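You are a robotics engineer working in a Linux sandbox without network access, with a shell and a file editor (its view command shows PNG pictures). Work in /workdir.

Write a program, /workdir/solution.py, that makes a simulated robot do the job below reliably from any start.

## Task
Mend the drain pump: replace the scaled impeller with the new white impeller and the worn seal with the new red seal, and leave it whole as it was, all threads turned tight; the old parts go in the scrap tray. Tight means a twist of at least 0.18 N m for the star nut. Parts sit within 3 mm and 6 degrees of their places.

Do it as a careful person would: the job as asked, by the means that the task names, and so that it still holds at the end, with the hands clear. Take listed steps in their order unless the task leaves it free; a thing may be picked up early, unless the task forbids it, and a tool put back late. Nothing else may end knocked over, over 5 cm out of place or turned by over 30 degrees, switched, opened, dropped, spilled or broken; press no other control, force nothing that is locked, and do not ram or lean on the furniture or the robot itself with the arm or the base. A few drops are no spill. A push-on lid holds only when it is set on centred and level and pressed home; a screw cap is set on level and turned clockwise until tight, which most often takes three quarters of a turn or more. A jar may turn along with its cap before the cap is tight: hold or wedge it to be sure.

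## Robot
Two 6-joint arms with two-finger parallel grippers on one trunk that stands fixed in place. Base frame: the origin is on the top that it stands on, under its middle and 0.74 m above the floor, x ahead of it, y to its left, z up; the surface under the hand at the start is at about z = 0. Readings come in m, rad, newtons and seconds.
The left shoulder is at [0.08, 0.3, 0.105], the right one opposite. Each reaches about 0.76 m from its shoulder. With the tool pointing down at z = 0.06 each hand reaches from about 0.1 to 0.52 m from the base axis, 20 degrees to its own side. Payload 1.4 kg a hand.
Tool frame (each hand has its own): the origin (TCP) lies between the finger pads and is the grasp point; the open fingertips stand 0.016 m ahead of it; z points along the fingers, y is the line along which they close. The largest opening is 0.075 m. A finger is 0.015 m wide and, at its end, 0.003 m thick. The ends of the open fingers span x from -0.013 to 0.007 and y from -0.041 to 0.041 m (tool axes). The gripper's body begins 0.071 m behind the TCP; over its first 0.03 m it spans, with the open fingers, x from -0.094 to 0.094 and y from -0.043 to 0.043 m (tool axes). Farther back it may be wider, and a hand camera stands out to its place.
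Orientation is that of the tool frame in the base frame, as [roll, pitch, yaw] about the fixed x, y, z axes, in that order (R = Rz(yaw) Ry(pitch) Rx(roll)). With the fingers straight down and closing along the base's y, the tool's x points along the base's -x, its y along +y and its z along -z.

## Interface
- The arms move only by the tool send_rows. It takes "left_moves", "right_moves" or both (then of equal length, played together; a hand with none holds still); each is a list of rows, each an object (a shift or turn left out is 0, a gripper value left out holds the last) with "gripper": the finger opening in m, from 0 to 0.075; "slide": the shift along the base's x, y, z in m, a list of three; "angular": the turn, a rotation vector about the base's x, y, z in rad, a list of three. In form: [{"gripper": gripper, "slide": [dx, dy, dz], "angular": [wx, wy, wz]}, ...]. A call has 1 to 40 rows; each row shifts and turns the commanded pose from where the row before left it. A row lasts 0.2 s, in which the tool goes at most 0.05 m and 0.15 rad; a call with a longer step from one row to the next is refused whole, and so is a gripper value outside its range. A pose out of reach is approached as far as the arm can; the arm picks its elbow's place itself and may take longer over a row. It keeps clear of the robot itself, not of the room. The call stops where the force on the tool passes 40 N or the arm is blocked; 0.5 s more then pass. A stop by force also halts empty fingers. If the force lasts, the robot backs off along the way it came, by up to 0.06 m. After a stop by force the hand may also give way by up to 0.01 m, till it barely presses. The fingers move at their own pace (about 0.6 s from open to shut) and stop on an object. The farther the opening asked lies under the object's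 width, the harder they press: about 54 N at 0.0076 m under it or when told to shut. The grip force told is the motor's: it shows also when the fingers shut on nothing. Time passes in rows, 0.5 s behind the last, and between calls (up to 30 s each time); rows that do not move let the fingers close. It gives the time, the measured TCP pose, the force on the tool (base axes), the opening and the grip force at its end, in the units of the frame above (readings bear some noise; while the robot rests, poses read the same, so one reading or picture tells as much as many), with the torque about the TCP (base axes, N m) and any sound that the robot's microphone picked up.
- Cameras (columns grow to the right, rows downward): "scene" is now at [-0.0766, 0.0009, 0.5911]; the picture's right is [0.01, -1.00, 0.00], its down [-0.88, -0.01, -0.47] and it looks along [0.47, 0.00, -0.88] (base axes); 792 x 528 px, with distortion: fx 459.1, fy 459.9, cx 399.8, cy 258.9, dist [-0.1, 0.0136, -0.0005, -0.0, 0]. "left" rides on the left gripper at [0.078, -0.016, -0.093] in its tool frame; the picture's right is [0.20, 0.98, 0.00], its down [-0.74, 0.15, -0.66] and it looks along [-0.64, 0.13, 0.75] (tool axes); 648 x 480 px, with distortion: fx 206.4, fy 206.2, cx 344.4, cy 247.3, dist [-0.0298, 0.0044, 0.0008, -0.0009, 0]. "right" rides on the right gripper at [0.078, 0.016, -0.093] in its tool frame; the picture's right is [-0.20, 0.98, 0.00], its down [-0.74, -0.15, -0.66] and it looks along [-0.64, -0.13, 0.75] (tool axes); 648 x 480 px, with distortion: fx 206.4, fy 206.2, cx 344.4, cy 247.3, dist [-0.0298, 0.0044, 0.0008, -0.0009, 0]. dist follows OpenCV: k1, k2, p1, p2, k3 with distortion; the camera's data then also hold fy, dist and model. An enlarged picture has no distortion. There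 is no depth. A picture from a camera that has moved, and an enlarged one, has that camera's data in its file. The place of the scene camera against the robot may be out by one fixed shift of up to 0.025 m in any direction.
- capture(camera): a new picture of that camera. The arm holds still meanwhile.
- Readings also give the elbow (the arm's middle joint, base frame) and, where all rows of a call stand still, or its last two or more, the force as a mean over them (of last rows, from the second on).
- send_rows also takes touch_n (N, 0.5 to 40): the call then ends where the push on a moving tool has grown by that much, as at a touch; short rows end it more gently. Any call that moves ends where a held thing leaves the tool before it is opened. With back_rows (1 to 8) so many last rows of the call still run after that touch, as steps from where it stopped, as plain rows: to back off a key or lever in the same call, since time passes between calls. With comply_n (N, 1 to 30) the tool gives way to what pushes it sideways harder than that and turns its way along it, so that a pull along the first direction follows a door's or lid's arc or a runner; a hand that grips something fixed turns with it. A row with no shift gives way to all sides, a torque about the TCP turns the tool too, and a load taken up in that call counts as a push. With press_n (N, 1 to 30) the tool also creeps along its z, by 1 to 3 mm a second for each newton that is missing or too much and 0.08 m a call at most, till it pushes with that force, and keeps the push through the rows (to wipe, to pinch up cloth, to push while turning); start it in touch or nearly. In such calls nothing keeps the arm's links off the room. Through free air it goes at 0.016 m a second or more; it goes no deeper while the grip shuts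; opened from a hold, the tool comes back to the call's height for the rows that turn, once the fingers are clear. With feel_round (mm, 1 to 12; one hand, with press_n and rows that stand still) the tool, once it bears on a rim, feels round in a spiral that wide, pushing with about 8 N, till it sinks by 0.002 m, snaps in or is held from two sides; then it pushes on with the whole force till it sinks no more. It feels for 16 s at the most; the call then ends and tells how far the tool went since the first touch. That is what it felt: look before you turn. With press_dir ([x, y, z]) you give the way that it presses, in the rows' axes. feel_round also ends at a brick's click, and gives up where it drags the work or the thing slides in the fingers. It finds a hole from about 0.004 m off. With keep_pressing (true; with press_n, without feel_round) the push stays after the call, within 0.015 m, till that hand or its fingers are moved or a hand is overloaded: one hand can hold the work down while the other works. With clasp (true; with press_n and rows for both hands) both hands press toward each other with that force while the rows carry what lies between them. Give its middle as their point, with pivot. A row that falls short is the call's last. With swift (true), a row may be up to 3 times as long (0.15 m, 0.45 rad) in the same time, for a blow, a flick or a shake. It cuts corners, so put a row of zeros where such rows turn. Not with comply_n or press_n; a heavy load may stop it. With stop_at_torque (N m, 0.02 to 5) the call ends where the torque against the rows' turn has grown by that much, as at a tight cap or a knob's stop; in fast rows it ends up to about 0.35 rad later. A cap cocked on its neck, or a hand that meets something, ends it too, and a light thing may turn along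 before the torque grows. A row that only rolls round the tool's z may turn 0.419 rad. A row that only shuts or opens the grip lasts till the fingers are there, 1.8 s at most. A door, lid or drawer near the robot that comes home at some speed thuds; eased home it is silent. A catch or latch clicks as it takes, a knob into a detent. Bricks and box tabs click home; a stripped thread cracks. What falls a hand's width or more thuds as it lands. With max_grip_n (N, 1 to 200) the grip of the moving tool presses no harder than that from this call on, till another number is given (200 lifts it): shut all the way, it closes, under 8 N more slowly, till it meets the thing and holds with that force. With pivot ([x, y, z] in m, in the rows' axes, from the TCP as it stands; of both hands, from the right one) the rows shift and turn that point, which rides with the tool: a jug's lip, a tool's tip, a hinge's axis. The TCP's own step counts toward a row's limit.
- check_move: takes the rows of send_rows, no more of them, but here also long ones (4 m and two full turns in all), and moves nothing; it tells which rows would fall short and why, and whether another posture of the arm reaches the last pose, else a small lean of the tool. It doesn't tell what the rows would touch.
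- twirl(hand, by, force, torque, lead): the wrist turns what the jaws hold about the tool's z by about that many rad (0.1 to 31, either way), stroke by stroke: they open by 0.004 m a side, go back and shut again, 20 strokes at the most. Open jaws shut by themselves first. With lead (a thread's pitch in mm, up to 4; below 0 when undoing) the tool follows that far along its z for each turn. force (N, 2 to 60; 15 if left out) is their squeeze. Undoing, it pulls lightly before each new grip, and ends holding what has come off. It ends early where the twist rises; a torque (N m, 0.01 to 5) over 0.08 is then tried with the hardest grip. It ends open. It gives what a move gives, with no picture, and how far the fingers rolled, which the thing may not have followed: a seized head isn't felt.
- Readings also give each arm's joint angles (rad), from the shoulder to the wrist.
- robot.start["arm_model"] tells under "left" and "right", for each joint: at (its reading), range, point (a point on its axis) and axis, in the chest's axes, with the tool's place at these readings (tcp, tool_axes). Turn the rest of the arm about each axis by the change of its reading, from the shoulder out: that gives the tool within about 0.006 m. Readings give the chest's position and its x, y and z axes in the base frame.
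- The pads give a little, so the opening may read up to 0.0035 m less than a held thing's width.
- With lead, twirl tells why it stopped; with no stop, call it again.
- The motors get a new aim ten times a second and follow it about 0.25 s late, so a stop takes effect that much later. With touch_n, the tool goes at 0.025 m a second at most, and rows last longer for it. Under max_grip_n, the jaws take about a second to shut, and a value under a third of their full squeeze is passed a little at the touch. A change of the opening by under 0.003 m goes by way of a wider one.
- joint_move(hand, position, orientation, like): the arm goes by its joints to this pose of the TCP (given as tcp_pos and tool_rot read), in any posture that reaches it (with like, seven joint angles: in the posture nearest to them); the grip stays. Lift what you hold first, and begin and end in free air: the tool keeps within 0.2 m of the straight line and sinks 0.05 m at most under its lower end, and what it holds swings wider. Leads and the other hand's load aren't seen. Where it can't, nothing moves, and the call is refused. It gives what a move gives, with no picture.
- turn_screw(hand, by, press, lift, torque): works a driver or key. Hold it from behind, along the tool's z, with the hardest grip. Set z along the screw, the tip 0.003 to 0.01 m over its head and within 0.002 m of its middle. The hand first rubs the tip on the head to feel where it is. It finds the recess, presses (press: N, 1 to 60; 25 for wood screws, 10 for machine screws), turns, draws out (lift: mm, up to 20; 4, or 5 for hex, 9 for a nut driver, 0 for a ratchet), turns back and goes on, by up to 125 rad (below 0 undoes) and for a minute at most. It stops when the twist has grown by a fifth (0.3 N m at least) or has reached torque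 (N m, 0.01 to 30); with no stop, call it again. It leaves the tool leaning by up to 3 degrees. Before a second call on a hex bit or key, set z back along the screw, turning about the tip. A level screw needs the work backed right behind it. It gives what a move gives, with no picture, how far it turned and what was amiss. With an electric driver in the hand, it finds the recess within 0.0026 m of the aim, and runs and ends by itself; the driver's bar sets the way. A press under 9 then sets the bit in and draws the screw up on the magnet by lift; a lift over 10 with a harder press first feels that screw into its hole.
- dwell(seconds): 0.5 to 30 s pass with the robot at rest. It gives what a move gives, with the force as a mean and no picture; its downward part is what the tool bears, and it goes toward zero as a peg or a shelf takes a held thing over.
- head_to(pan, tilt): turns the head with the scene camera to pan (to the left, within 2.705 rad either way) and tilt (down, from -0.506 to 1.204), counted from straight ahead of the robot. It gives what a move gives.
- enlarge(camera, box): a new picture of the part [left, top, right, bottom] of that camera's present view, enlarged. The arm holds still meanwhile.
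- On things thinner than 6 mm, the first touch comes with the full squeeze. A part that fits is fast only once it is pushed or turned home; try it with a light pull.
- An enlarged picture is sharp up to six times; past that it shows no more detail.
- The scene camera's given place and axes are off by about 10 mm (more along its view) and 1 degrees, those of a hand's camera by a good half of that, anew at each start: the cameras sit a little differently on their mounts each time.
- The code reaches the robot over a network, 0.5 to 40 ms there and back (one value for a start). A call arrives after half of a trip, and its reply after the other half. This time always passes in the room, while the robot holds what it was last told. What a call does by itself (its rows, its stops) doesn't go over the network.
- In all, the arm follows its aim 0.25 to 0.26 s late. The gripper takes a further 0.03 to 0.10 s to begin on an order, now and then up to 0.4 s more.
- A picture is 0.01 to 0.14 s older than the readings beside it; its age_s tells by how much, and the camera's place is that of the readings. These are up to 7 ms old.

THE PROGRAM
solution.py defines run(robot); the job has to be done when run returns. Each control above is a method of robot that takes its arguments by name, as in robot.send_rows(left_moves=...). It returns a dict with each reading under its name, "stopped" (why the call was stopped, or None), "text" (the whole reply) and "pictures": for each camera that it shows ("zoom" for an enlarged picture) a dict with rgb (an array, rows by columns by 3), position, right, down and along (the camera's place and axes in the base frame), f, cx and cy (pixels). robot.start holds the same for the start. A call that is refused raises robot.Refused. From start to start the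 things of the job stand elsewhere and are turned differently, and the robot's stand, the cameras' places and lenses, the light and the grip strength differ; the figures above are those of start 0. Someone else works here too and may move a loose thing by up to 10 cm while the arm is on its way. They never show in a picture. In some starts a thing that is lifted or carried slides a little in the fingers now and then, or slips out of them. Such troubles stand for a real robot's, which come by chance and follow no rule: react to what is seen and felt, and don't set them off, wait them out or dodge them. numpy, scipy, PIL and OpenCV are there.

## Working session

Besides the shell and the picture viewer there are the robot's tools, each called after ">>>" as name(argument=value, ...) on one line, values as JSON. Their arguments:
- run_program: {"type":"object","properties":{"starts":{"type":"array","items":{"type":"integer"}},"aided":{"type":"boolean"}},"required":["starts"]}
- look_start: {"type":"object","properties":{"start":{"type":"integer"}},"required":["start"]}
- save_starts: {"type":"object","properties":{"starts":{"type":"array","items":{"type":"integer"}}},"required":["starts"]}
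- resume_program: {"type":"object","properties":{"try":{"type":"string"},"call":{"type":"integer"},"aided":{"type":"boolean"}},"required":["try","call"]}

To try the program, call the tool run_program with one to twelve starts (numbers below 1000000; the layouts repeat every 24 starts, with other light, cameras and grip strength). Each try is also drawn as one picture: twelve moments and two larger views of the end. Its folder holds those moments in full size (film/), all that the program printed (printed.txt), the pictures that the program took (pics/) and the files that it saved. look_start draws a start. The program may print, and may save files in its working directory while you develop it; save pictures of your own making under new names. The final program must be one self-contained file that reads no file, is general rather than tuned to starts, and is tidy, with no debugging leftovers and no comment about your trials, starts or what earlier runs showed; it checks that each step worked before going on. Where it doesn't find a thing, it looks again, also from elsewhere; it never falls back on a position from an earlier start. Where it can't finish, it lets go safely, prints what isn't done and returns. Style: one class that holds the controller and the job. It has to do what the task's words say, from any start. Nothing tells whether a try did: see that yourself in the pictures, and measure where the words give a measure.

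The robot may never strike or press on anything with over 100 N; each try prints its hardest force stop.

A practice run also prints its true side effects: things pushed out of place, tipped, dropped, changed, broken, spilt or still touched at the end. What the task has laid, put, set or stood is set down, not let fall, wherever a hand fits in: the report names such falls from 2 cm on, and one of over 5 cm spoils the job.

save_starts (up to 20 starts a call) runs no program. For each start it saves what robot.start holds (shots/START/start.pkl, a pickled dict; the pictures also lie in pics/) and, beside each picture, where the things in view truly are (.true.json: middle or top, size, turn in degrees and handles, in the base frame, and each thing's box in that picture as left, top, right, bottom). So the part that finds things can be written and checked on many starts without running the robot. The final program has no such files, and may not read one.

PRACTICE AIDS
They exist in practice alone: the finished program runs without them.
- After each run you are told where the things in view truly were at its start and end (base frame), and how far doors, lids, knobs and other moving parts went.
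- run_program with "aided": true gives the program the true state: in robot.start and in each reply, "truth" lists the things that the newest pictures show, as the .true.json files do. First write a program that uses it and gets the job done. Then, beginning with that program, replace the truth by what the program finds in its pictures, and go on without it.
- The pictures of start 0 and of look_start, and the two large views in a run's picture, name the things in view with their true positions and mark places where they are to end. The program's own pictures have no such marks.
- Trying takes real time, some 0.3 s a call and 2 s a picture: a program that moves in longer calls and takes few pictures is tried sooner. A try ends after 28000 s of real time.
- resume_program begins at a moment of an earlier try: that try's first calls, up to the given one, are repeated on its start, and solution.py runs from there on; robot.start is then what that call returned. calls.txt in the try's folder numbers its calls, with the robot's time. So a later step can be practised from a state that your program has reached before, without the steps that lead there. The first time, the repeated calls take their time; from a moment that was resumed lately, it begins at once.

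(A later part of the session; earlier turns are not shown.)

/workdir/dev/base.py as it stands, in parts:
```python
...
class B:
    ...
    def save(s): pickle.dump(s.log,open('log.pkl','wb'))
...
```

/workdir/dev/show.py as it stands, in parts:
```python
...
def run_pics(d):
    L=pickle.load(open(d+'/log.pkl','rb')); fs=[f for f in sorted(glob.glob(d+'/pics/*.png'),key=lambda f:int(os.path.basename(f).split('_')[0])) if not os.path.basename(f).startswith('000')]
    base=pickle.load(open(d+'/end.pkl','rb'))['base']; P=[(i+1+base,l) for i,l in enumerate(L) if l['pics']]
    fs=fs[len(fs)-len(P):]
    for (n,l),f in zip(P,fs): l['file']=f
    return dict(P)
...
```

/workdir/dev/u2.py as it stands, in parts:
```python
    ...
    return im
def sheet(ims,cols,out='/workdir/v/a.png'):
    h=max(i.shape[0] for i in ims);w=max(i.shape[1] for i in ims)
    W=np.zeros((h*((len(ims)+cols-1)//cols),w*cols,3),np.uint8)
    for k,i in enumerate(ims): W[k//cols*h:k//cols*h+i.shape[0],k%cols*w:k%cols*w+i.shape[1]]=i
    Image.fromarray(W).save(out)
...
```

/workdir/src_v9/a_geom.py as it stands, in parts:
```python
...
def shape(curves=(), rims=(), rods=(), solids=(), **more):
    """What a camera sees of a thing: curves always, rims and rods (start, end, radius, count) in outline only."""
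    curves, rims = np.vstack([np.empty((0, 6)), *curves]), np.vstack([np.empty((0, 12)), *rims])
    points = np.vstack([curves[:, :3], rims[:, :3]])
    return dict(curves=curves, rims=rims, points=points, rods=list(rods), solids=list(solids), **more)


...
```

>>> run_program(starts=[86,87,88,89,90,91,92,93,94,95,96,97])

```text
start 86: the program ran to its end; ended at 1432 s after 791 calls; force stops 0; side effects: none; picture: runs/024_start86/film.png
truly, at the start (base frame, m): white impeller middle [0.171, -0.01, 0.027], turned 178.0 degrees; red seal middle [0.265, -0.214, 0.021], turned -92.0 degrees; pump housing middle [0.167, 0.15, 0.091], turned -90.0 degrees; clamp ring middle [0.2, 0.15, 0.097], turned -90.0 degrees; star nut middle [0.243, 0.15, 0.105], turned -90.0 degrees; star nut middle [0.156, 0.2, 0.105], turned -90.0 degrees; star nut middle [0.156, 0.1, 0.105], turned -90.0 degrees; worn seal middle [0.185, 0.15, 0.058], turned -90.0 degrees; scrap top [0.175, 0.494, 0.004], turned -64.0 degrees; second bench meter range knob middle [0.363, -0.371, 0.05], turned to 0.0 degrees (shut 0.0, open 180.0); bench meter middle [0.49, -0.31, 0.045], turned -90.0 degrees; pump leaflet middle [0.464, 0.264, 0.133], turned -104.0 degrees; spares block middle [0.266, -0.182, 0.011], turned -92.0 degrees; scrap tray middle [0.175, 0.494, 0.015], turned -64.0 degrees; notebook middle [0.505, -0.594, 0.007], turned -95.0 degrees
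truly, at the end (base frame, m): red seal middle [0.185, 0.15, 0.058], turned -180.0 degrees; pump housing middle [0.166, 0.15, 0.091], turned -90.0 degrees; clamp ring middle [0.199, 0.149, 0.097], turned -90.0 degrees; star nut middle [0.243, 0.15, 0.105], turned -33.0 degrees; star nut middle [0.156, 0.2, 0.105], turned -52.0 degrees; star nut middle [0.156, 0.1, 0.105], turned -39.0 degrees; worn seal middle [0.187, 0.474, 0.007], turned -37.0 degrees; scrap top [0.171, 0.498, 0.004], turned -64.0 degrees; scrap tray middle [0.171, 0.498, 0.015], turned -64.0 degrees; second bench meter range knob middle [0.363, -0.371, 0.05], turned to 0.0 degrees (shut 0.0, open 180.0); door lock middle [0.135, -0.745, 0.01], turned -82.0 degrees; spares block middle [0.266, -0.182, 0.011], turned -92.0 degrees; notebook middle [0.505, -0.594, 0.007], turned -95.0 degrees; pump leaflet middle [0.468, 0.262, 0.133], turned -103.0 degrees; bench meter middle [0.49, -0.31, 0.045], turned -90.0 degrees; brown mailer left inner wall middle [0.097, -0.86, 0.002], turned to 0.0 degrees (shut 90.0, open 0.0)
truly, parts that move: second bench meter range knob turns from 0 (shut) to 180 (open) degrees: 0 at the start, 0 to 0 on the way, 0 at the end; brown mailer left inner wall turns from 90 (shut) to 0 (open) degrees: 0 at the start, 0 to 0 on the way, 0 at the end
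Mishap: the clamp ring has slipped out of the fingers.
Mishap: the scaled impeller has slipped out of the fingers.
The pump is mended.

start 87: the program ran to its end; ended at 1066 s after 683 calls; force stops 0; side effects: none; picture: runs/024_start87/film.png
truly, at the start (base frame, m): white impeller middle [0.289, -0.027, 0.027], turned -131.0 degrees; red seal middle [0.256, -0.524, 0.021], turned -75.0 degrees; pump housing middle [0.167, -0.15, 0.091], turned -90.0 degrees; clamp ring middle [0.2, -0.15, 0.097], turned -90.0 degrees; star nut middle [0.243, -0.15, 0.105], turned -90.0 degrees; star nut middle [0.156, -0.1, 0.105], turned -90.0 degrees; star nut middle [0.156, -0.2, 0.105], turned -90.0 degrees; scrap top [0.264, 0.138, 0.004], turned -61.0 degrees; pump leaflet middle [0.498, -0.223, 0.133], turned -96.0 degrees; scrap tray middle [0.264, 0.138, 0.015], turned -61.0 degrees; spares block middle [0.248, -0.493, 0.011], turned -75.0 degrees; bench meter middle [0.49, -0.61, 0.045], turned -90.0 degrees
truly, at the end (base frame, m): red seal middle [0.186, -0.15, 0.058], turned 2.0 degrees; pump housing middle [0.166, -0.15, 0.091], turned -90.0 degrees; clamp ring middle [0.199, -0.151, 0.097], turned -90.0 degrees; star nut middle [0.243, -0.15, 0.105], turned -47.0 degrees; star nut middle [0.156, -0.1, 0.105], turned -95.0 degrees; star nut middle [0.156, -0.2, 0.105], turned -91.0 degrees; scaled impeller middle [0.25, 0.171, 0.031], turned -73.0 degrees; worn seal middle [0.281, 0.116, 0.007], turned 44.0 degrees; scrap top [0.264, 0.138, 0.004], turned -61.0 degrees; spares block middle [0.248, -0.493, 0.011], turned -75.0 degrees; second bench meter range knob middle [0.363, -0.671, 0.05], turned to 0.0 degrees (shut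 0.0, open 180.0); bench meter middle [0.49, -0.61, 0.045], turned -90.0 degrees; scrap tray middle [0.264, 0.138, 0.015], turned -61.0 degrees; pump leaflet middle [0.498, -0.223, 0.133], turned -96.0 degrees
truly, parts that move: second bench meter range knob turns from 0 (shut) to 180 (open) degrees: 0 at the start, 0 to 0 on the way, 0 at the end
The pump is mended.

start 88: the program ran to its end; ended at 1138 s after 734 calls; force stops 0; side effects: none; picture: runs/024_start88/film.png
truly, at the start (base frame, m): white impeller middle [0.337, -0.19, 0.027], turned 72.0 degrees; red seal middle [0.174, -0.225, 0.021], turned -115.0 degrees; pump housing middle [0.167, 0.05, 0.091], turned -90.0 degrees; clamp ring middle [0.2, 0.05, 0.097], turned -90.0 degrees; star nut middle [0.243, 0.05, 0.105], turned -90.0 degrees; star nut middle [0.156, 0.1, 0.105], turned -90.0 degrees; star nut middle [0.156, 0.0, 0.105], turned -90.0 degrees; worn seal middle [0.185, 0.05, 0.058], turned -90.0 degrees; scrap top [0.278, 0.341, 0.004], turned -72.0 degrees; scrap tray middle [0.278, 0.341, 0.015], turned -72.0 degrees; bench meter middle [0.49, -0.41, 0.045], turned -90.0 degrees; second bench meter range knob middle [0.363, -0.471, 0.05], turned to 0.0 degrees (shut 0.0, open 180.0); spares block middle [0.188, -0.196, 0.011], turned -115.0 degrees; pump leaflet middle [0.502, -0.004, 0.133], turned -85.0 degrees; notebook middle [0.505, -0.694, 0.007], turned -95.0 degrees
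truly, at the end (base frame, m): red seal middle [0.185, 0.05, 0.058], turned -76.0 degrees; pump housing middle [0.166, 0.05, 0.091], turned -90.0 degrees; clamp ring middle [0.199, 0.05, 0.097], turned -90.0 degrees; star nut middle [0.243, 0.05, 0.105], turned -45.0 degrees; star nut middle [0.156, 0.1, 0.105], turned -27.0 degrees; star nut middle [0.156, 0.0, 0.105], turned 108.0 degrees; scaled impeller middle [0.269, 0.38, 0.031], turned -6.0 degrees; worn seal middle [0.29, 0.317, 0.007], turned -64.0 degrees; scrap top [0.276, 0.346, 0.004], turned -72.0 degrees; second bench meter range knob middle [0.363, -0.471, 0.05], turned to 0.0 degrees (shut 0.0, open 180.0); scrap tray middle [0.276, 0.346, 0.015], turned -72.0 degrees; spares block middle [0.188, -0.196, 0.011], turned -115.0 degrees; bench meter middle [0.49, -0.41, 0.045], turned -90.0 degrees; door lock middle [0.135, -0.845, 0.01], turned -82.0 degrees; notebook middle [0.505, -0.694, 0.007], turned -95.0 degrees
truly, parts that move: second bench meter range knob turns from 0 (shut) to 180 (open) degrees: 0 at the start, 0 to 0 on the way, 0 at the end
The pump is mended.

start 89: the program ran to its end; ended at 1133 s after 727 calls; force stops 0; side effects: none; picture: runs/024_start89/film.png
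truly, at the start (base frame, m): white impeller middle [0.281, -0.17, 0.027], turned 27.0 degrees; red seal middle [0.225, -0.313, 0.021], turned -89.0 degrees; pump housing middle [0.167, -0.05, 0.091], turned -90.0 degrees; clamp ring middle [0.2, -0.05, 0.097], turned -90.0 degrees; star nut middle [0.243, -0.05, 0.105], turned -90.0 degrees; star nut middle [0.156, 0.0, 0.105], turned -90.0 degrees; star nut middle [0.156, -0.1, 0.105], turned -90.0 degrees; scrap top [0.22, 0.195, 0.004], turned -123.0 degrees; spares block middle [0.225, -0.281, 0.011], turned -89.0 degrees; scrap tray middle [0.22, 0.195, 0.015], turned -123.0 degrees; pump leaflet middle [0.492, -0.125, 0.133], turned -97.0 degrees; second bench meter range knob middle [0.363, -0.571, 0.05], turned to 0.0 degrees (shut 0.0, open 180.0); bench meter middle [0.49, -0.51, 0.045], turned -90.0 degrees
truly, at the end (base frame, m): red seal middle [0.185, -0.05, 0.058], turned -30.0 degrees; pump housing middle [0.167, -0.05, 0.091], turned -90.0 degrees; clamp ring middle [0.2, -0.05, 0.097], turned -90.0 degrees; star nut middle [0.243, -0.05, 0.105], turned -31.0 degrees; star nut middle [0.156, 0.0, 0.105], turned -35.0 degrees; star nut middle [0.156, -0.1, 0.105], turned -46.0 degrees; scaled impeller middle [0.207, 0.173, 0.031], turned -62.0 degrees; worn seal middle [0.236, 0.224, 0.007], turned -62.0 degrees; scrap top [0.221, 0.201, 0.004], turned -123.0 degrees; second bench meter range knob middle [0.363, -0.571, 0.05], turned to 0.0 degrees (shut 0.0, open 180.0); spares block middle [0.225, -0.282, 0.011], turned -90.0 degrees; bench meter middle [0.49, -0.51, 0.045], turned -90.0 degrees; scrap tray middle [0.221, 0.201, 0.015], turned -123.0 degrees
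truly, parts that move: second bench meter range knob turns from 0 (shut) to 180 (open) degrees: 0 at the start, 0 to 0 on the way, 0 at the end
The pump is mended.

start 90: the program ran to its end; ended at 1132 s after 724 calls; force stops 0; side effects: none; picture: runs/024_start90/film.png
truly, at the start (base frame, m): white impeller middle [0.228, -0.15, 0.027], turned -4.0 degrees; red seal middle [0.123, -0.086, 0.021], turned -109.0 degrees; pump housing middle [0.167, 0.15, 0.091], turned -90.0 degrees; clamp ring middle [0.2, 0.15, 0.097], turned -90.0 degrees; star nut middle [0.243, 0.15, 0.105], turned -90.0 degrees; star nut middle [0.156, 0.2, 0.105], turned -90.0 degrees; star nut middle [0.156, 0.1, 0.105], turned -90.0 degrees; scrap top [0.149, 0.489, 0.004], turned -69.0 degrees; second bench meter range knob middle [0.363, -0.371, 0.05], turned to 0.0 degrees (shut 0.0, open 180.0); bench meter middle [0.49, -0.31, 0.045], turned -90.0 degrees; pump leaflet middle [0.435, 0.156, 0.133], turned -100.0 degrees; scrap tray middle [0.149, 0.489, 0.015], turned -69.0 degrees; notebook middle [0.505, -0.594, 0.007], turned -95.0 degrees; spares block middle [0.133, -0.056, 0.011], turned -109.0 degrees
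truly, at the end (base frame, m): red seal middle [0.185, 0.15, 0.058], turned -16.0 degrees; pump housing middle [0.167, 0.151, 0.091], turned -90.0 degrees; clamp ring middle [0.178, 0.163, 0.097], turned 30.0 degrees; star nut middle [0.243, 0.15, 0.105], turned 7.0 degrees; star nut middle [0.156, 0.2, 0.105], turned -34.0 degrees; star nut middle [0.156, 0.1, 0.105], turned -52.0 degrees; worn seal middle [0.157, 0.462, 0.007], turned -27.0 degrees; scrap top [0.145, 0.492, 0.004], turned -70.0 degrees; scrap tray middle [0.145, 0.492, 0.015], turned -70.0 degrees; second bench meter range knob middle [0.363, -0.371, 0.05], turned to 0.0 degrees (shut 0.0, open 180.0); door lock middle [0.135, -0.745, 0.01], turned -82.0 degrees; notebook middle [0.505, -0.594, 0.007], turned -95.0 degrees; bench meter middle [0.49, -0.31, 0.045], turned -90.0 degrees; brown mailer left inner wall middle [0.097, -0.86, 0.002], turned to 0.0 degrees (shut 90.0, open 0.0); pump leaflet middle [0.435, 0.156, 0.133], turned -100.0 degrees; brown mailer left wall top middle [0.097, -0.894, 0.002], turned to 0.0 degrees (shut 90.0, open 0.0)
truly, parts that move: second bench meter range knob turns from 0 (shut) to 180 (open) degrees: 0 at the start, 0 to 0 on the way, 0 at the end; brown mailer left inner wall turns from 90 (shut) to 0 (open) degrees: 0 at the start, 0 to 0 on the way, 0 at the end; brown mailer left wall top turns from 90 (shut) to 0 (open) degrees: 0 at the start, 0 to 0 on the way, 0 at the end
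Mishap: the clamp ring has slipped out of the fingers.
The pump is mended.

start 91: the program ran to its end; ended at 1190 s after 736 calls; force stops 0; side effects: none; picture: runs/024_start91/film.png
truly, at the start (base frame, m): white impeller middle [0.314, -0.096, 0.027], turned -84.0 degrees; red seal middle [0.118, -0.159, 0.021], turned -68.0 degrees; pump housing middle [0.167, 0.1, 0.091], turned -90.0 degrees; clamp ring middle [0.2, 0.1, 0.097], turned -90.0 degrees; star nut middle [0.243, 0.1, 0.105], turned -90.0 degrees; star nut middle [0.156, 0.15, 0.105], turned -90.0 degrees; star nut middle [0.156, 0.05, 0.105], turned -90.0 degrees; worn seal middle [0.185, 0.1, 0.058], turned -90.0 degrees; scrap top [0.235, 0.35, 0.004], turned -106.0 degrees; bench meter middle [0.49, -0.36, 0.045], turned -90.0 degrees; second bench meter range knob middle [0.363, -0.421, 0.05], turned to 0.0 degrees (shut 0.0, open 180.0); pump leaflet middle [0.484, 0.11, 0.133], turned -94.0 degrees; scrap tray middle [0.235, 0.35, 0.015], turned -106.0 degrees; spares block middle [0.107, -0.129, 0.011], turned -68.0 degrees; notebook middle [0.505, -0.644, 0.007], turned -95.0 degrees
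truly, at the end (base frame, m): red seal middle [0.185, 0.1, 0.058], turned -77.0 degrees; pump housing middle [0.167, 0.1, 0.091], turned -90.0 degrees; clamp ring middle [0.199, 0.101, 0.097], turned -90.0 degrees; star nut middle [0.243, 0.1, 0.105], turned 143.0 degrees; star nut middle [0.156, 0.15, 0.105], turned -86.0 degrees; star nut middle [0.156, 0.05, 0.105], turned -36.0 degrees; scaled impeller middle [0.224, 0.322, 0.031], turned 33.0 degrees; worn seal middle [0.242, 0.379, 0.007], turned -45.0 degrees; scrap top [0.232, 0.353, 0.004], turned -105.0 degrees; second bench meter range knob middle [0.363, -0.421, 0.05], turned to 0.0 degrees (shut 0.0, open 180.0); scrap tray middle [0.232, 0.353, 0.015], turned -105.0 degrees; door lock middle [0.135, -0.795, 0.01], turned -82.0 degrees; bench meter middle [0.49, -0.36, 0.045], turned -90.0 degrees; notebook middle [0.505, -0.644, 0.007], turned -95.0 degrees; spares block middle [0.107, -0.129, 0.011], turned -68.0 degrees
truly, parts that move: second bench meter range knob turns from 0 (shut) to 180 (open) degrees: 0 at the start, 0 to 0 on the way, 0 at the end; brown mailer left inner wall turns from 90 (shut) to 0 (open) degrees: 0 at the start, 0 to 0 on the way, 0 at the end
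Mishap: the white impeller is not where it was.
The pump is mended.

start 92: the program ran to its end; ended at 1299 s after 772 calls; force stops 0; side effects: none; picture: runs/024_start92/film.png
truly, at the start (base frame, m): white impeller middle [0.276, 0.155, 0.027], turned -97.0 degrees; red seal middle [0.168, -0.179, 0.021], turned -87.0 degrees; pump housing middle [0.167, 0.15, 0.091], turned -90.0 degrees; clamp ring middle [0.2, 0.15, 0.097], turned -90.0 degrees; star nut middle [0.243, 0.15, 0.105], turned -90.0 degrees; star nut middle [0.156, 0.2, 0.105], turned -90.0 degrees; star nut middle [0.156, 0.1, 0.105], turned -90.0 degrees; scrap top [0.135, 0.499, 0.004], turned -60.0 degrees; second bench meter range knob middle [0.363, -0.371, 0.05], turned to 0.0 degrees (shut 0.0, open 180.0); bench meter middle [0.49, -0.31, 0.045], turned -90.0 degrees; pump leaflet middle [0.454, 0.129, 0.133], turned -97.0 degrees; spares block middle [0.166, -0.147, 0.011], turned -87.0 degrees; scrap tray middle [0.135, 0.499, 0.015], turned -60.0 degrees; notebook middle [0.505, -0.594, 0.007], turned -95.0 degrees
truly, at the end (base frame, m): white impeller middle [0.185, 0.15, 0.053], turned -139.0 degrees; red seal middle [0.185, 0.15, 0.058], turned -57.0 degrees; pump housing middle [0.167, 0.15, 0.091], turned -90.0 degrees; clamp ring middle [0.2, 0.151, 0.097], turned -90.0 degrees; star nut middle [0.243, 0.15, 0.105], turned -63.0 degrees; star nut middle [0.156, 0.2, 0.105], turned -56.0 degrees; star nut middle [0.156, 0.1, 0.105], turned -35.0 degrees; scaled impeller middle [0.113, 0.535, 0.031], turned 35.0 degrees; scrap tray middle [0.131, 0.501, 0.015], turned -60.0 degrees; second bench meter range knob middle [0.363, -0.371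, 0.05], turned to 0.0 degrees (shut 0.0, open 180.0); door lock middle [0.135, -0.745, 0.01], turned -82.0 degrees; notebook middle [0.505, -0.594, 0.007], turned -95.0 degrees; bench meter middle [0.49, -0.31, 0.045], turned -90.0 degrees; spares block middle [0.166, -0.147, 0.011], turned -87.0 degrees; brown mailer left inner wall middle [0.097, -0.86, 0.002], turned to 0.0 degrees (shut 90.0, open 0.0); brown mailer left wall top middle [0.097, -0.894, 0.002], turned to 0.0 degrees (shut 90.0, open 0.0)
truly, parts that move: second bench meter range knob turns from 0 (shut) to 180 (open) degrees: 0 at the start, 0 to 0 on the way, 0 at the end; brown mailer left inner wall turns from 90 (shut) to 0 (open) degrees: 0 at the start, 0 to 0 on the way, 0 at the end; brown mailer left wall top turns from 90 (shut) to 0 (open) degrees: 0 at the start, 0 to 0 on the way, 0 at the end
Mishap: the clamp ring has slipped out of the fingers.
Mishap: the first nut has slipped out of the fingers.
The pump is mended.

start 93: the program ran to its end; ended at 1116 s after 731 calls; force stops 0; side effects: none; picture: runs/024_start93/film.png
truly, at the start (base frame, m): white impeller middle [0.198, -0.01, 0.027], turned 51.0 degrees; red seal middle [0.144, -0.167, 0.021], turned -104.0 degrees; pump housing middle [0.167, 0.15, 0.091], turned -90.0 degrees; clamp ring middle [0.2, 0.15, 0.097], turned -90.0 degrees; star nut middle [0.243, 0.15, 0.105], turned -90.0 degrees; star nut middle [0.156, 0.2, 0.105], turned -90.0 degrees; star nut middle [0.156, 0.1, 0.105], turned -90.0 degrees; scrap top [0.222, 0.382, 0.004], turned -95.0 degrees; second bench meter range knob middle [0.363, -0.371, 0.05], turned to 0.0 degrees (shut 0.0, open 180.0); bench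 meter middle [0.49, -0.31, 0.045], turned -90.0 degrees; scrap tray middle [0.222, 0.382, 0.015], turned -95.0 degrees; pump leaflet middle [0.456, 0.199, 0.133], turned -83.0 degrees; spares block middle [0.152, -0.136, 0.011], turned -104.0 degrees; notebook middle [0.505, -0.594, 0.007], turned -95.0 degrees
truly, at the end (base frame, m): red seal middle [0.185, 0.149, 0.058], turned 90.0 degrees; pump housing middle [0.167, 0.151, 0.091], turned -90.0 degrees; clamp ring middle [0.2, 0.151, 0.097], turned -90.0 degrees; star nut middle [0.243, 0.15, 0.105], turned -53.0 degrees; star nut middle [0.156, 0.2, 0.105], turned 2.0 degrees; star nut middle [0.156, 0.1, 0.105], turned -55.0 degrees; scaled impeller middle [0.22, 0.355, 0.031], turned 24.0 degrees; worn seal middle [0.225, 0.415, 0.007], turned -89.0 degrees; scrap top [0.222, 0.388, 0.004], turned -95.0 degrees; scrap tray middle [0.222, 0.388, 0.015], turned -95.0 degrees; second bench meter range knob middle [0.363, -0.371, 0.05], turned to 0.0 degrees (shut 0.0, open 180.0); door lock middle [0.135, -0.745, 0.01], turned -82.0 degrees; notebook middle [0.505, -0.594, 0.007], turned -95.0 degrees; brown mailer left inner wall middle [0.097, -0.86, 0.002], turned to 0.0 degrees (shut 90.0, open 0.0); bench meter middle [0.49, -0.31, 0.045], turned -90.0 degrees; pump leaflet middle [0.456, 0.199, 0.133], turned -83.0 degrees
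truly, parts that move: second bench meter range knob turns from 0 (shut) to 180 (open) degrees: 0 at the start, 0 to 0 on the way, 0 at the end; brown mailer left inner wall turns from 90 (shut) to 0 (open) degrees: 0 at the start, 0 to 0 on the way, 0 at the end
The pump is mended.

start 94: the program ran to its end; ended at 1093 s after 701 calls; force stops 0; side effects: none; picture: runs/024_start94/film.png
truly, at the start (base frame, m): white impeller middle [0.004, -0.147, 0.027], turned 3.0 degrees; red seal middle [0.115, -0.498, 0.021], turned -97.0 degrees; pump housing middle [0.167, -0.15, 0.091], turned -90.0 degrees; clamp ring middle [0.2, -0.15, 0.097], turned -90.0 degrees; star nut middle [0.243, -0.15, 0.105], turned -90.0 degrees; star nut middle [0.156, -0.1, 0.105], turned -90.0 degrees; star nut middle [0.156, -0.2, 0.105], turned -90.0 degrees; worn seal middle [0.185, -0.15, 0.058], turned -90.0 degrees; scrap top [0.226, 0.083, 0.004], turned -66.0 degrees; pump leaflet middle [0.437, -0.118, 0.133], turned -90.0 degrees; spares block middle [0.118, -0.466, 0.011], turned -97.0 degrees; scrap tray middle [0.226, 0.083, 0.015], turned -66.0 degrees; bench meter middle [0.49, -0.61, 0.045], turned -90.0 degrees; second bench meter range knob middle [0.363, -0.671, 0.05], turned to 0.0 degrees (shut 0.0, open 180.0)
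truly, at the end (base frame, m): red seal middle [0.185, -0.149, 0.058], turned -19.0 degrees; pump housing middle [0.166, -0.15, 0.091], turned -90.0 degrees; clamp ring middle [0.2, -0.15, 0.097], turned -90.0 degrees; star nut middle [0.243, -0.15, 0.105], turned -38.0 degrees; star nut middle [0.156, -0.1, 0.105], turned -90.0 degrees; star nut middle [0.156, -0.2, 0.105], turned -89.0 degrees; scaled impeller middle [0.208, 0.113, 0.031], turned 175.0 degrees; worn seal middle [0.24, 0.052, 0.007], turned 0.0 degrees; scrap top [0.22, 0.082, 0.004], turned -67.0 degrees; spares block middle [0.118, -0.466, 0.011], turned -97.0 degrees; second bench meter range knob middle [0.363, -0.671, 0.05], turned to 0.0 degrees (shut 0.0, open 180.0); bench meter middle [0.49, -0.61, 0.045], turned -90.0 degrees
truly, parts that move: second bench meter range knob turns from 0 (shut) to 180 (open) degrees: 0 at the start, 0 to 0 on the way, 0 at the end
The pump is mended.

start 95: the program ran to its end; ended at 1105 s after 698 calls; force stops 0; side effects: none; picture: runs/024_start95/film.png
truly, at the start (base frame, m): white impeller middle [0.09, -0.469, 0.027], turned 122.0 degrees; red seal middle [0.243, -0.421, 0.021], turned -128.0 degrees; pump housing middle [0.167, -0.15, 0.091], turned -90.0 degrees; clamp ring middle [0.2, -0.15, 0.097], turned -90.0 degrees; star nut middle [0.243, -0.15, 0.105], turned -90.0 degrees; star nut middle [0.156, -0.1, 0.105], turned -90.0 degrees; star nut middle [0.156, -0.2, 0.105], turned -90.0 degrees; worn seal middle [0.185, -0.15, 0.058], turned -90.0 degrees; scrap top [0.247, 0.064, 0.004], turned -89.0 degrees; spares block middle [0.263, -0.396, 0.011], turned -128.0 degrees; pump leaflet middle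 [0.479, -0.229, 0.133], turned -91.0 degrees; scrap tray middle [0.247, 0.064, 0.015], turned -89.0 degrees; bench meter middle [0.49, -0.61, 0.045], turned -90.0 degrees; second bench meter range knob middle [0.363, -0.671, 0.05], turned to 0.0 degrees (shut 0.0, open 180.0)
truly, at the end (base frame, m): red seal middle [0.185, -0.15, 0.058], turned -60.0 degrees; pump housing middle [0.166, -0.15, 0.091], turned -90.0 degrees; clamp ring middle [0.198, -0.15, 0.097], turned -90.0 degrees; star nut middle [0.243, -0.15, 0.105], turned -68.0 degrees; star nut middle [0.156, -0.1, 0.105], turned -56.0 degrees; star nut middle [0.156, -0.2, 0.105], turned -95.0 degrees; scaled impeller middle [0.245, 0.103, 0.031], turned -71.0 degrees; worn seal middle [0.246, 0.038, 0.007], turned -23.0 degrees; scrap top [0.242, 0.066, 0.004], turned -89.0 degrees; spares block middle [0.263, -0.396, 0.011], turned -128.0 degrees; second bench meter range knob middle [0.363, -0.671, 0.05], turned to 0.0 degrees (shut 0.0, open 180.0); bench meter middle [0.49, -0.61, 0.045], turned -90.0 degrees; pump leaflet middle [0.479, -0.229, 0.133], turned -91.0 degrees
truly, parts that move: second bench meter range knob turns from 0 (shut) to 180 (open) degrees: 0 at the start, 0 to 0 on the way, 0 at the end
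The pump is mended.

start 96: the program ran to its end; ended at 1208 s after 764 calls; force stops 0; side effects: none; picture: runs/024_start96/film.png
truly, at the start (base frame, m): white impeller middle [0.254, -0.384, 0.027], turned 33.0 degrees; red seal middle [0.315, -0.257, 0.021], turned -66.0 degrees; pump housing middle [0.167, 0.0, 0.091], turned -90.0 degrees; clamp ring middle [0.2, 0.0, 0.097], turned -90.0 degrees; star nut middle [0.243, 0.0, 0.105], turned -90.0 degrees; star nut middle [0.156, 0.05, 0.105], turned -90.0 degrees; star nut middle [0.156, -0.05, 0.105], turned -90.0 degrees; scrap top [0.262, 0.326, 0.004], turned -112.0 degrees; scrap tray middle [0.262, 0.326, 0.015], turned -112.0 degrees; spares block middle [0.302, -0.228, 0.011], turned -66.0 degrees; bench meter middle [0.49, -0.46, 0.045], turned -90.0 degrees; second bench meter range knob middle [0.363, -0.521, 0.05], turned to 0.0 degrees (shut 0.0, open 180.0); pump leaflet middle [0.486, 0.123, 0.133], turned -83.0 degrees
truly, at the end (base frame, m): red seal middle [0.185, 0.0, 0.058], turned -75.0 degrees; pump housing middle [0.167, 0.0, 0.091], turned -90.0 degrees; clamp ring middle [0.199, 0.001, 0.097], turned -90.0 degrees; star nut middle [0.243, 0.0, 0.105], turned 11.0 degrees; star nut middle [0.156, 0.05, 0.105], turned 11.0 degrees; star nut middle [0.156, -0.05, 0.105], turned -9.0 degrees; scaled impeller middle [0.248, 0.299, 0.031], turned -22.0 degrees; worn seal middle [0.271, 0.354, 0.007], turned -43.0 degrees; scrap top [0.258, 0.329, 0.004], turned -112.0 degrees; second bench meter range knob middle [0.363, -0.521, 0.05], turned to 0.0 degrees (shut 0.0, open 180.0); scrap tray middle [0.258, 0.329, 0.015], turned -112.0 degrees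; bench meter middle [0.49, -0.46, 0.045], turned -90.0 degrees; spares block middle [0.302, -0.228, 0.011], turned -66.0 degrees; door lock middle [0.135, -0.895, 0.01], turned -82.0 degrees; notebook middle [0.505, -0.744, 0.007], turned -95.0 degrees
truly, parts that move: second bench meter range knob turns from 0 (shut) to 180 (open) degrees: 0 at the start, 0 to 0 on the way, 0 at the end
The pump is mended.

start 97: the program ran to its end; ended at 1061 s after 697 calls; force stops 0; side effects: none; picture: runs/024_start97/film.png
truly, at the start (base frame, m): white impeller middle [0.279, -0.328, 0.027], turned 86.0 degrees; red seal middle [0.188, -0.499, 0.021], turned -57.0 degrees; pump housing middle [0.167, -0.15, 0.091], turned -90.0 degrees; clamp ring middle [0.2, -0.15, 0.097], turned -90.0 degrees; star nut middle [0.243, -0.15, 0.105], turned -90.0 degrees; star nut middle [0.156, -0.1, 0.105], turned -90.0 degrees; star nut middle [0.156, -0.2, 0.105], turned -90.0 degrees; scrap top [0.236, 0.103, 0.004], turned -79.0 degrees; spares block middle [0.17, -0.472, 0.011], turned -57.0 degrees; pump leaflet middle [0.45, -0.07, 0.133], turned -94.0 degrees; scrap tray middle [0.236, 0.103, 0.015], turned -79.0 degrees; bench meter middle [0.49, -0.61, 0.045], turned -90.0 degrees; second bench meter range knob middle [0.363, -0.671, 0.05], turned to 0.0 degrees (shut 0.0, open 180.0)
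truly, at the end (base frame, m): red seal middle [0.185, -0.151, 0.059], turned 0.0 degrees; pump housing middle [0.167, -0.15, 0.092], turned -91.0 degrees; clamp ring middle [0.2, -0.151, 0.097], turned -90.0 degrees; star nut middle [0.243, -0.15, 0.105], turned 131.0 degrees; star nut middle [0.134, -0.243, 0.017], turned -49.0 degrees; star nut middle [0.395, -0.391, 0.013], turned -100.0 degrees; scaled impeller middle [0.232, 0.139, 0.031], turned -72.0 degrees; worn seal middle [0.246, 0.072, 0.007], turned -33.0 degrees; scrap top [0.235, 0.103, 0.004], turned -79.0 degrees; spares block middle [0.17, -0.472, 0.011], turned -57.0 degrees; second bench meter range knob middle [0.363, -0.671, 0.05], turned to 0.0 degrees (shut 0.0, open 180.0); bench meter middle [0.491, -0.61, 0.045], turned -90.0 degrees; scrap tray middle [0.235, 0.103, 0.015], turned -79.0 degrees
truly, parts that move: second bench meter range knob turns from 0 (shut) to 180 (open) degrees: 0 at the start, 0 to 0 on the way, 0 at the end
Mishap: the first nut has slipped out of the fingers.
Mishap: something is in the way of the first nut.
Mishap: the second nut has slipped out of the fingers.
Stopped because the second nut is out of reach. Not done: screw on the second nut, screw on the third nut, tighten the first nut, tighten the second nut, tighten the third nut, clear the hands.
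```

View /workdir/runs/024_start97/film.png

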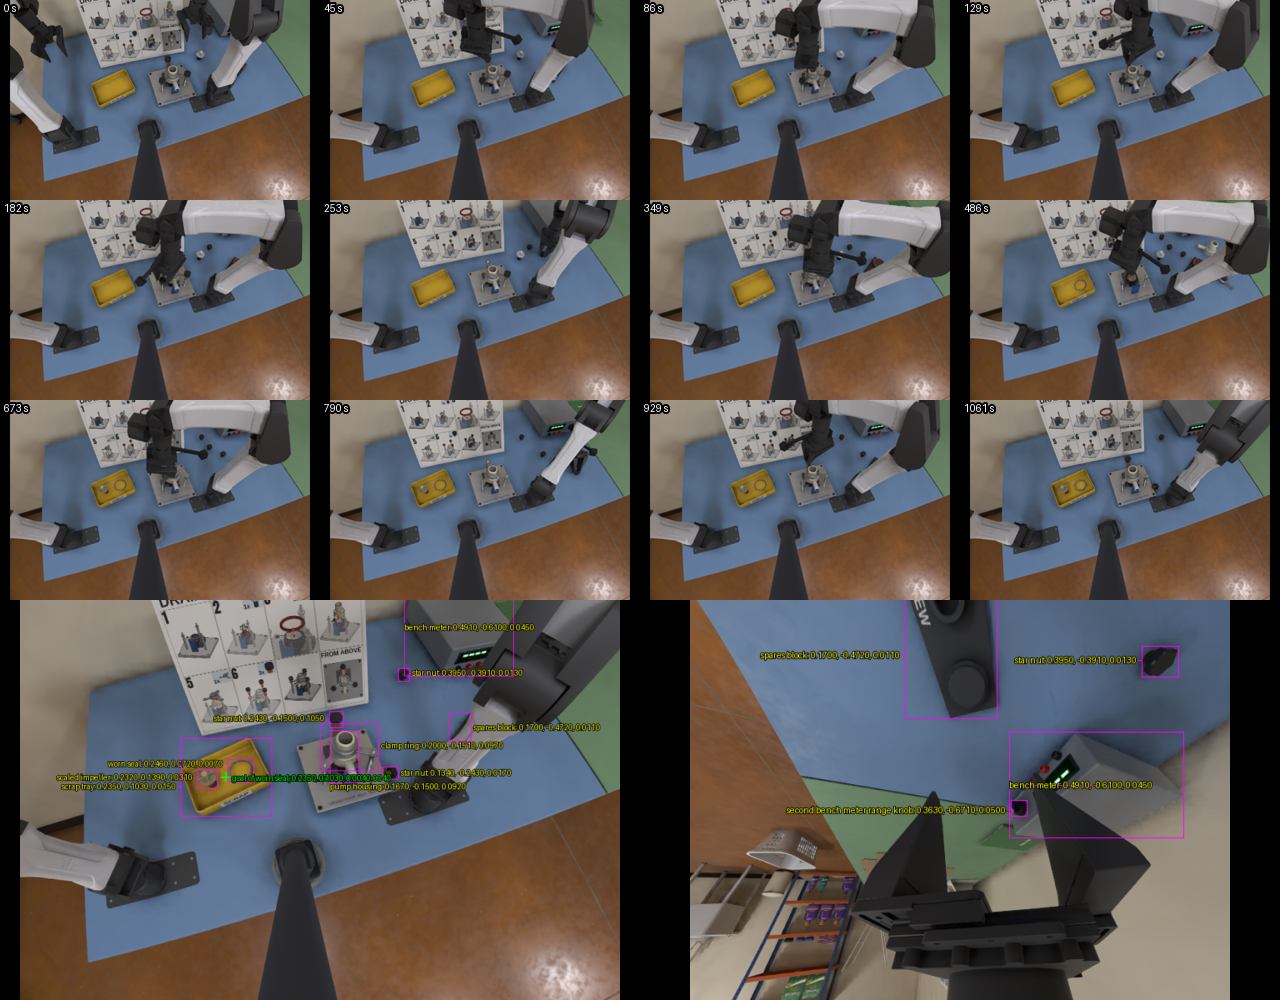

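```bash
cd /workdir; ls runs/024_start97 runs/024_start97/film; ls runs/024_start97/pics | tail -4; tail -32 runs/024_start97/calls.txt | cut -c1-220
```

```text
runs/024_start97:
calls.txt
film
film.png
pics
printed.txt
solution.py

runs/024_start97/film:
00_0s.png
01_45s.png
02_86s.png
03_129s.png
04_182s.png
05_253s.png
06_349s.png
07_486s.png
08_673s.png
09_790s.png
10_929s.png
11_1061s.png
724_zoom.json
724_zoom.png
726_zoom.json
726_zoom.png
666 1032.2 s enlarge
667 1036.3 s send_rows
668 1036.3 s enlarge
669 1041.7 s send_rows
670 1041.7 s enlarge
671 1041.9 s check_move
672 1050.0 s send_rows
673 1050.1 s check_move
674 1050.2 s check_move
675 1050.2 s check_move
676 1050.3 s check_move
677 1050.3 s check_move
678 1050.3 s check_move
679 1050.4 s check_move
680 1050.4 s check_move
681 1050.5 s check_move
682 1050.5 s check_move
683 1050.6 s check_move
684 1050.7 s check_move
685 1050.7 s check_move
686 1052.6 s send_rows
687 1052.7 s check_move
688 1054.6 s send_rows
689 1054.7 s check_move
690 1054.7 s check_move
691 1056.7 s send_rows
692 1056.7 s check_move
693 1056.8 s check_move
694 1056.8 s check_move
695 1057.5 s send_rows
696 1059.5 s send_rows
697 1061.4 s send_rows
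```

```bash
cd /workdir; cat > dev/ends.py <<'EOF'
# ends.py prefix : last picture of the pump from above in each try, and the last frame of the film
import sys,glob,os,json,cv2,numpy as np
from PIL import Image
runs=sorted(glob.glob('/workdir/runs/'+sys.argv[1]+'*'),key=lambda d:int(d.split('start')[1]))
def cell(f,w,t):
    im=np.array(Image.open(f).convert('RGB')); im=cv2.resize(im,(w,w*3//4),interpolation=cv2.INTER_AREA); cv2.putText(im,t,(4,18),0,.6,(255,255,0),2); return im
def sheet(ims,c,out):
    ims=ims+[ims[0]*0]*(-len(ims)%c); Image.fromarray(np.vstack([np.hstack(ims[i:i+c]) for i in range(0,len(ims),c)])).save(out)
A=[];B=[]
for d in runs:
    fs=sorted(glob.glob(d+'/pics/*.png'),key=lambda f:int(os.path.basename(f).split('_')[0]))
    A.append(cell(fs[-2],400,d.split('start')[1]))
    im=np.array(Image.open(sorted(glob.glob(d+'/film/*.png'))[-1]).convert('RGB')); h,w=im.shape[:2]
    im=cv2.resize(im[int(h*.08):int(h*.68),:int(w*.8)],(500,250),interpolation=cv2.INTER_AREA); cv2.putText(im,d.split('start')[1],(4,18),0,.6,(255,255,0),2); B.append(im)
sheet(A,4,'/workdir/v/a.png'); sheet(B,3,'/workdir/v/b.png')
EOF
python3 dev/ends.py 024
```

```text
(no output)
```

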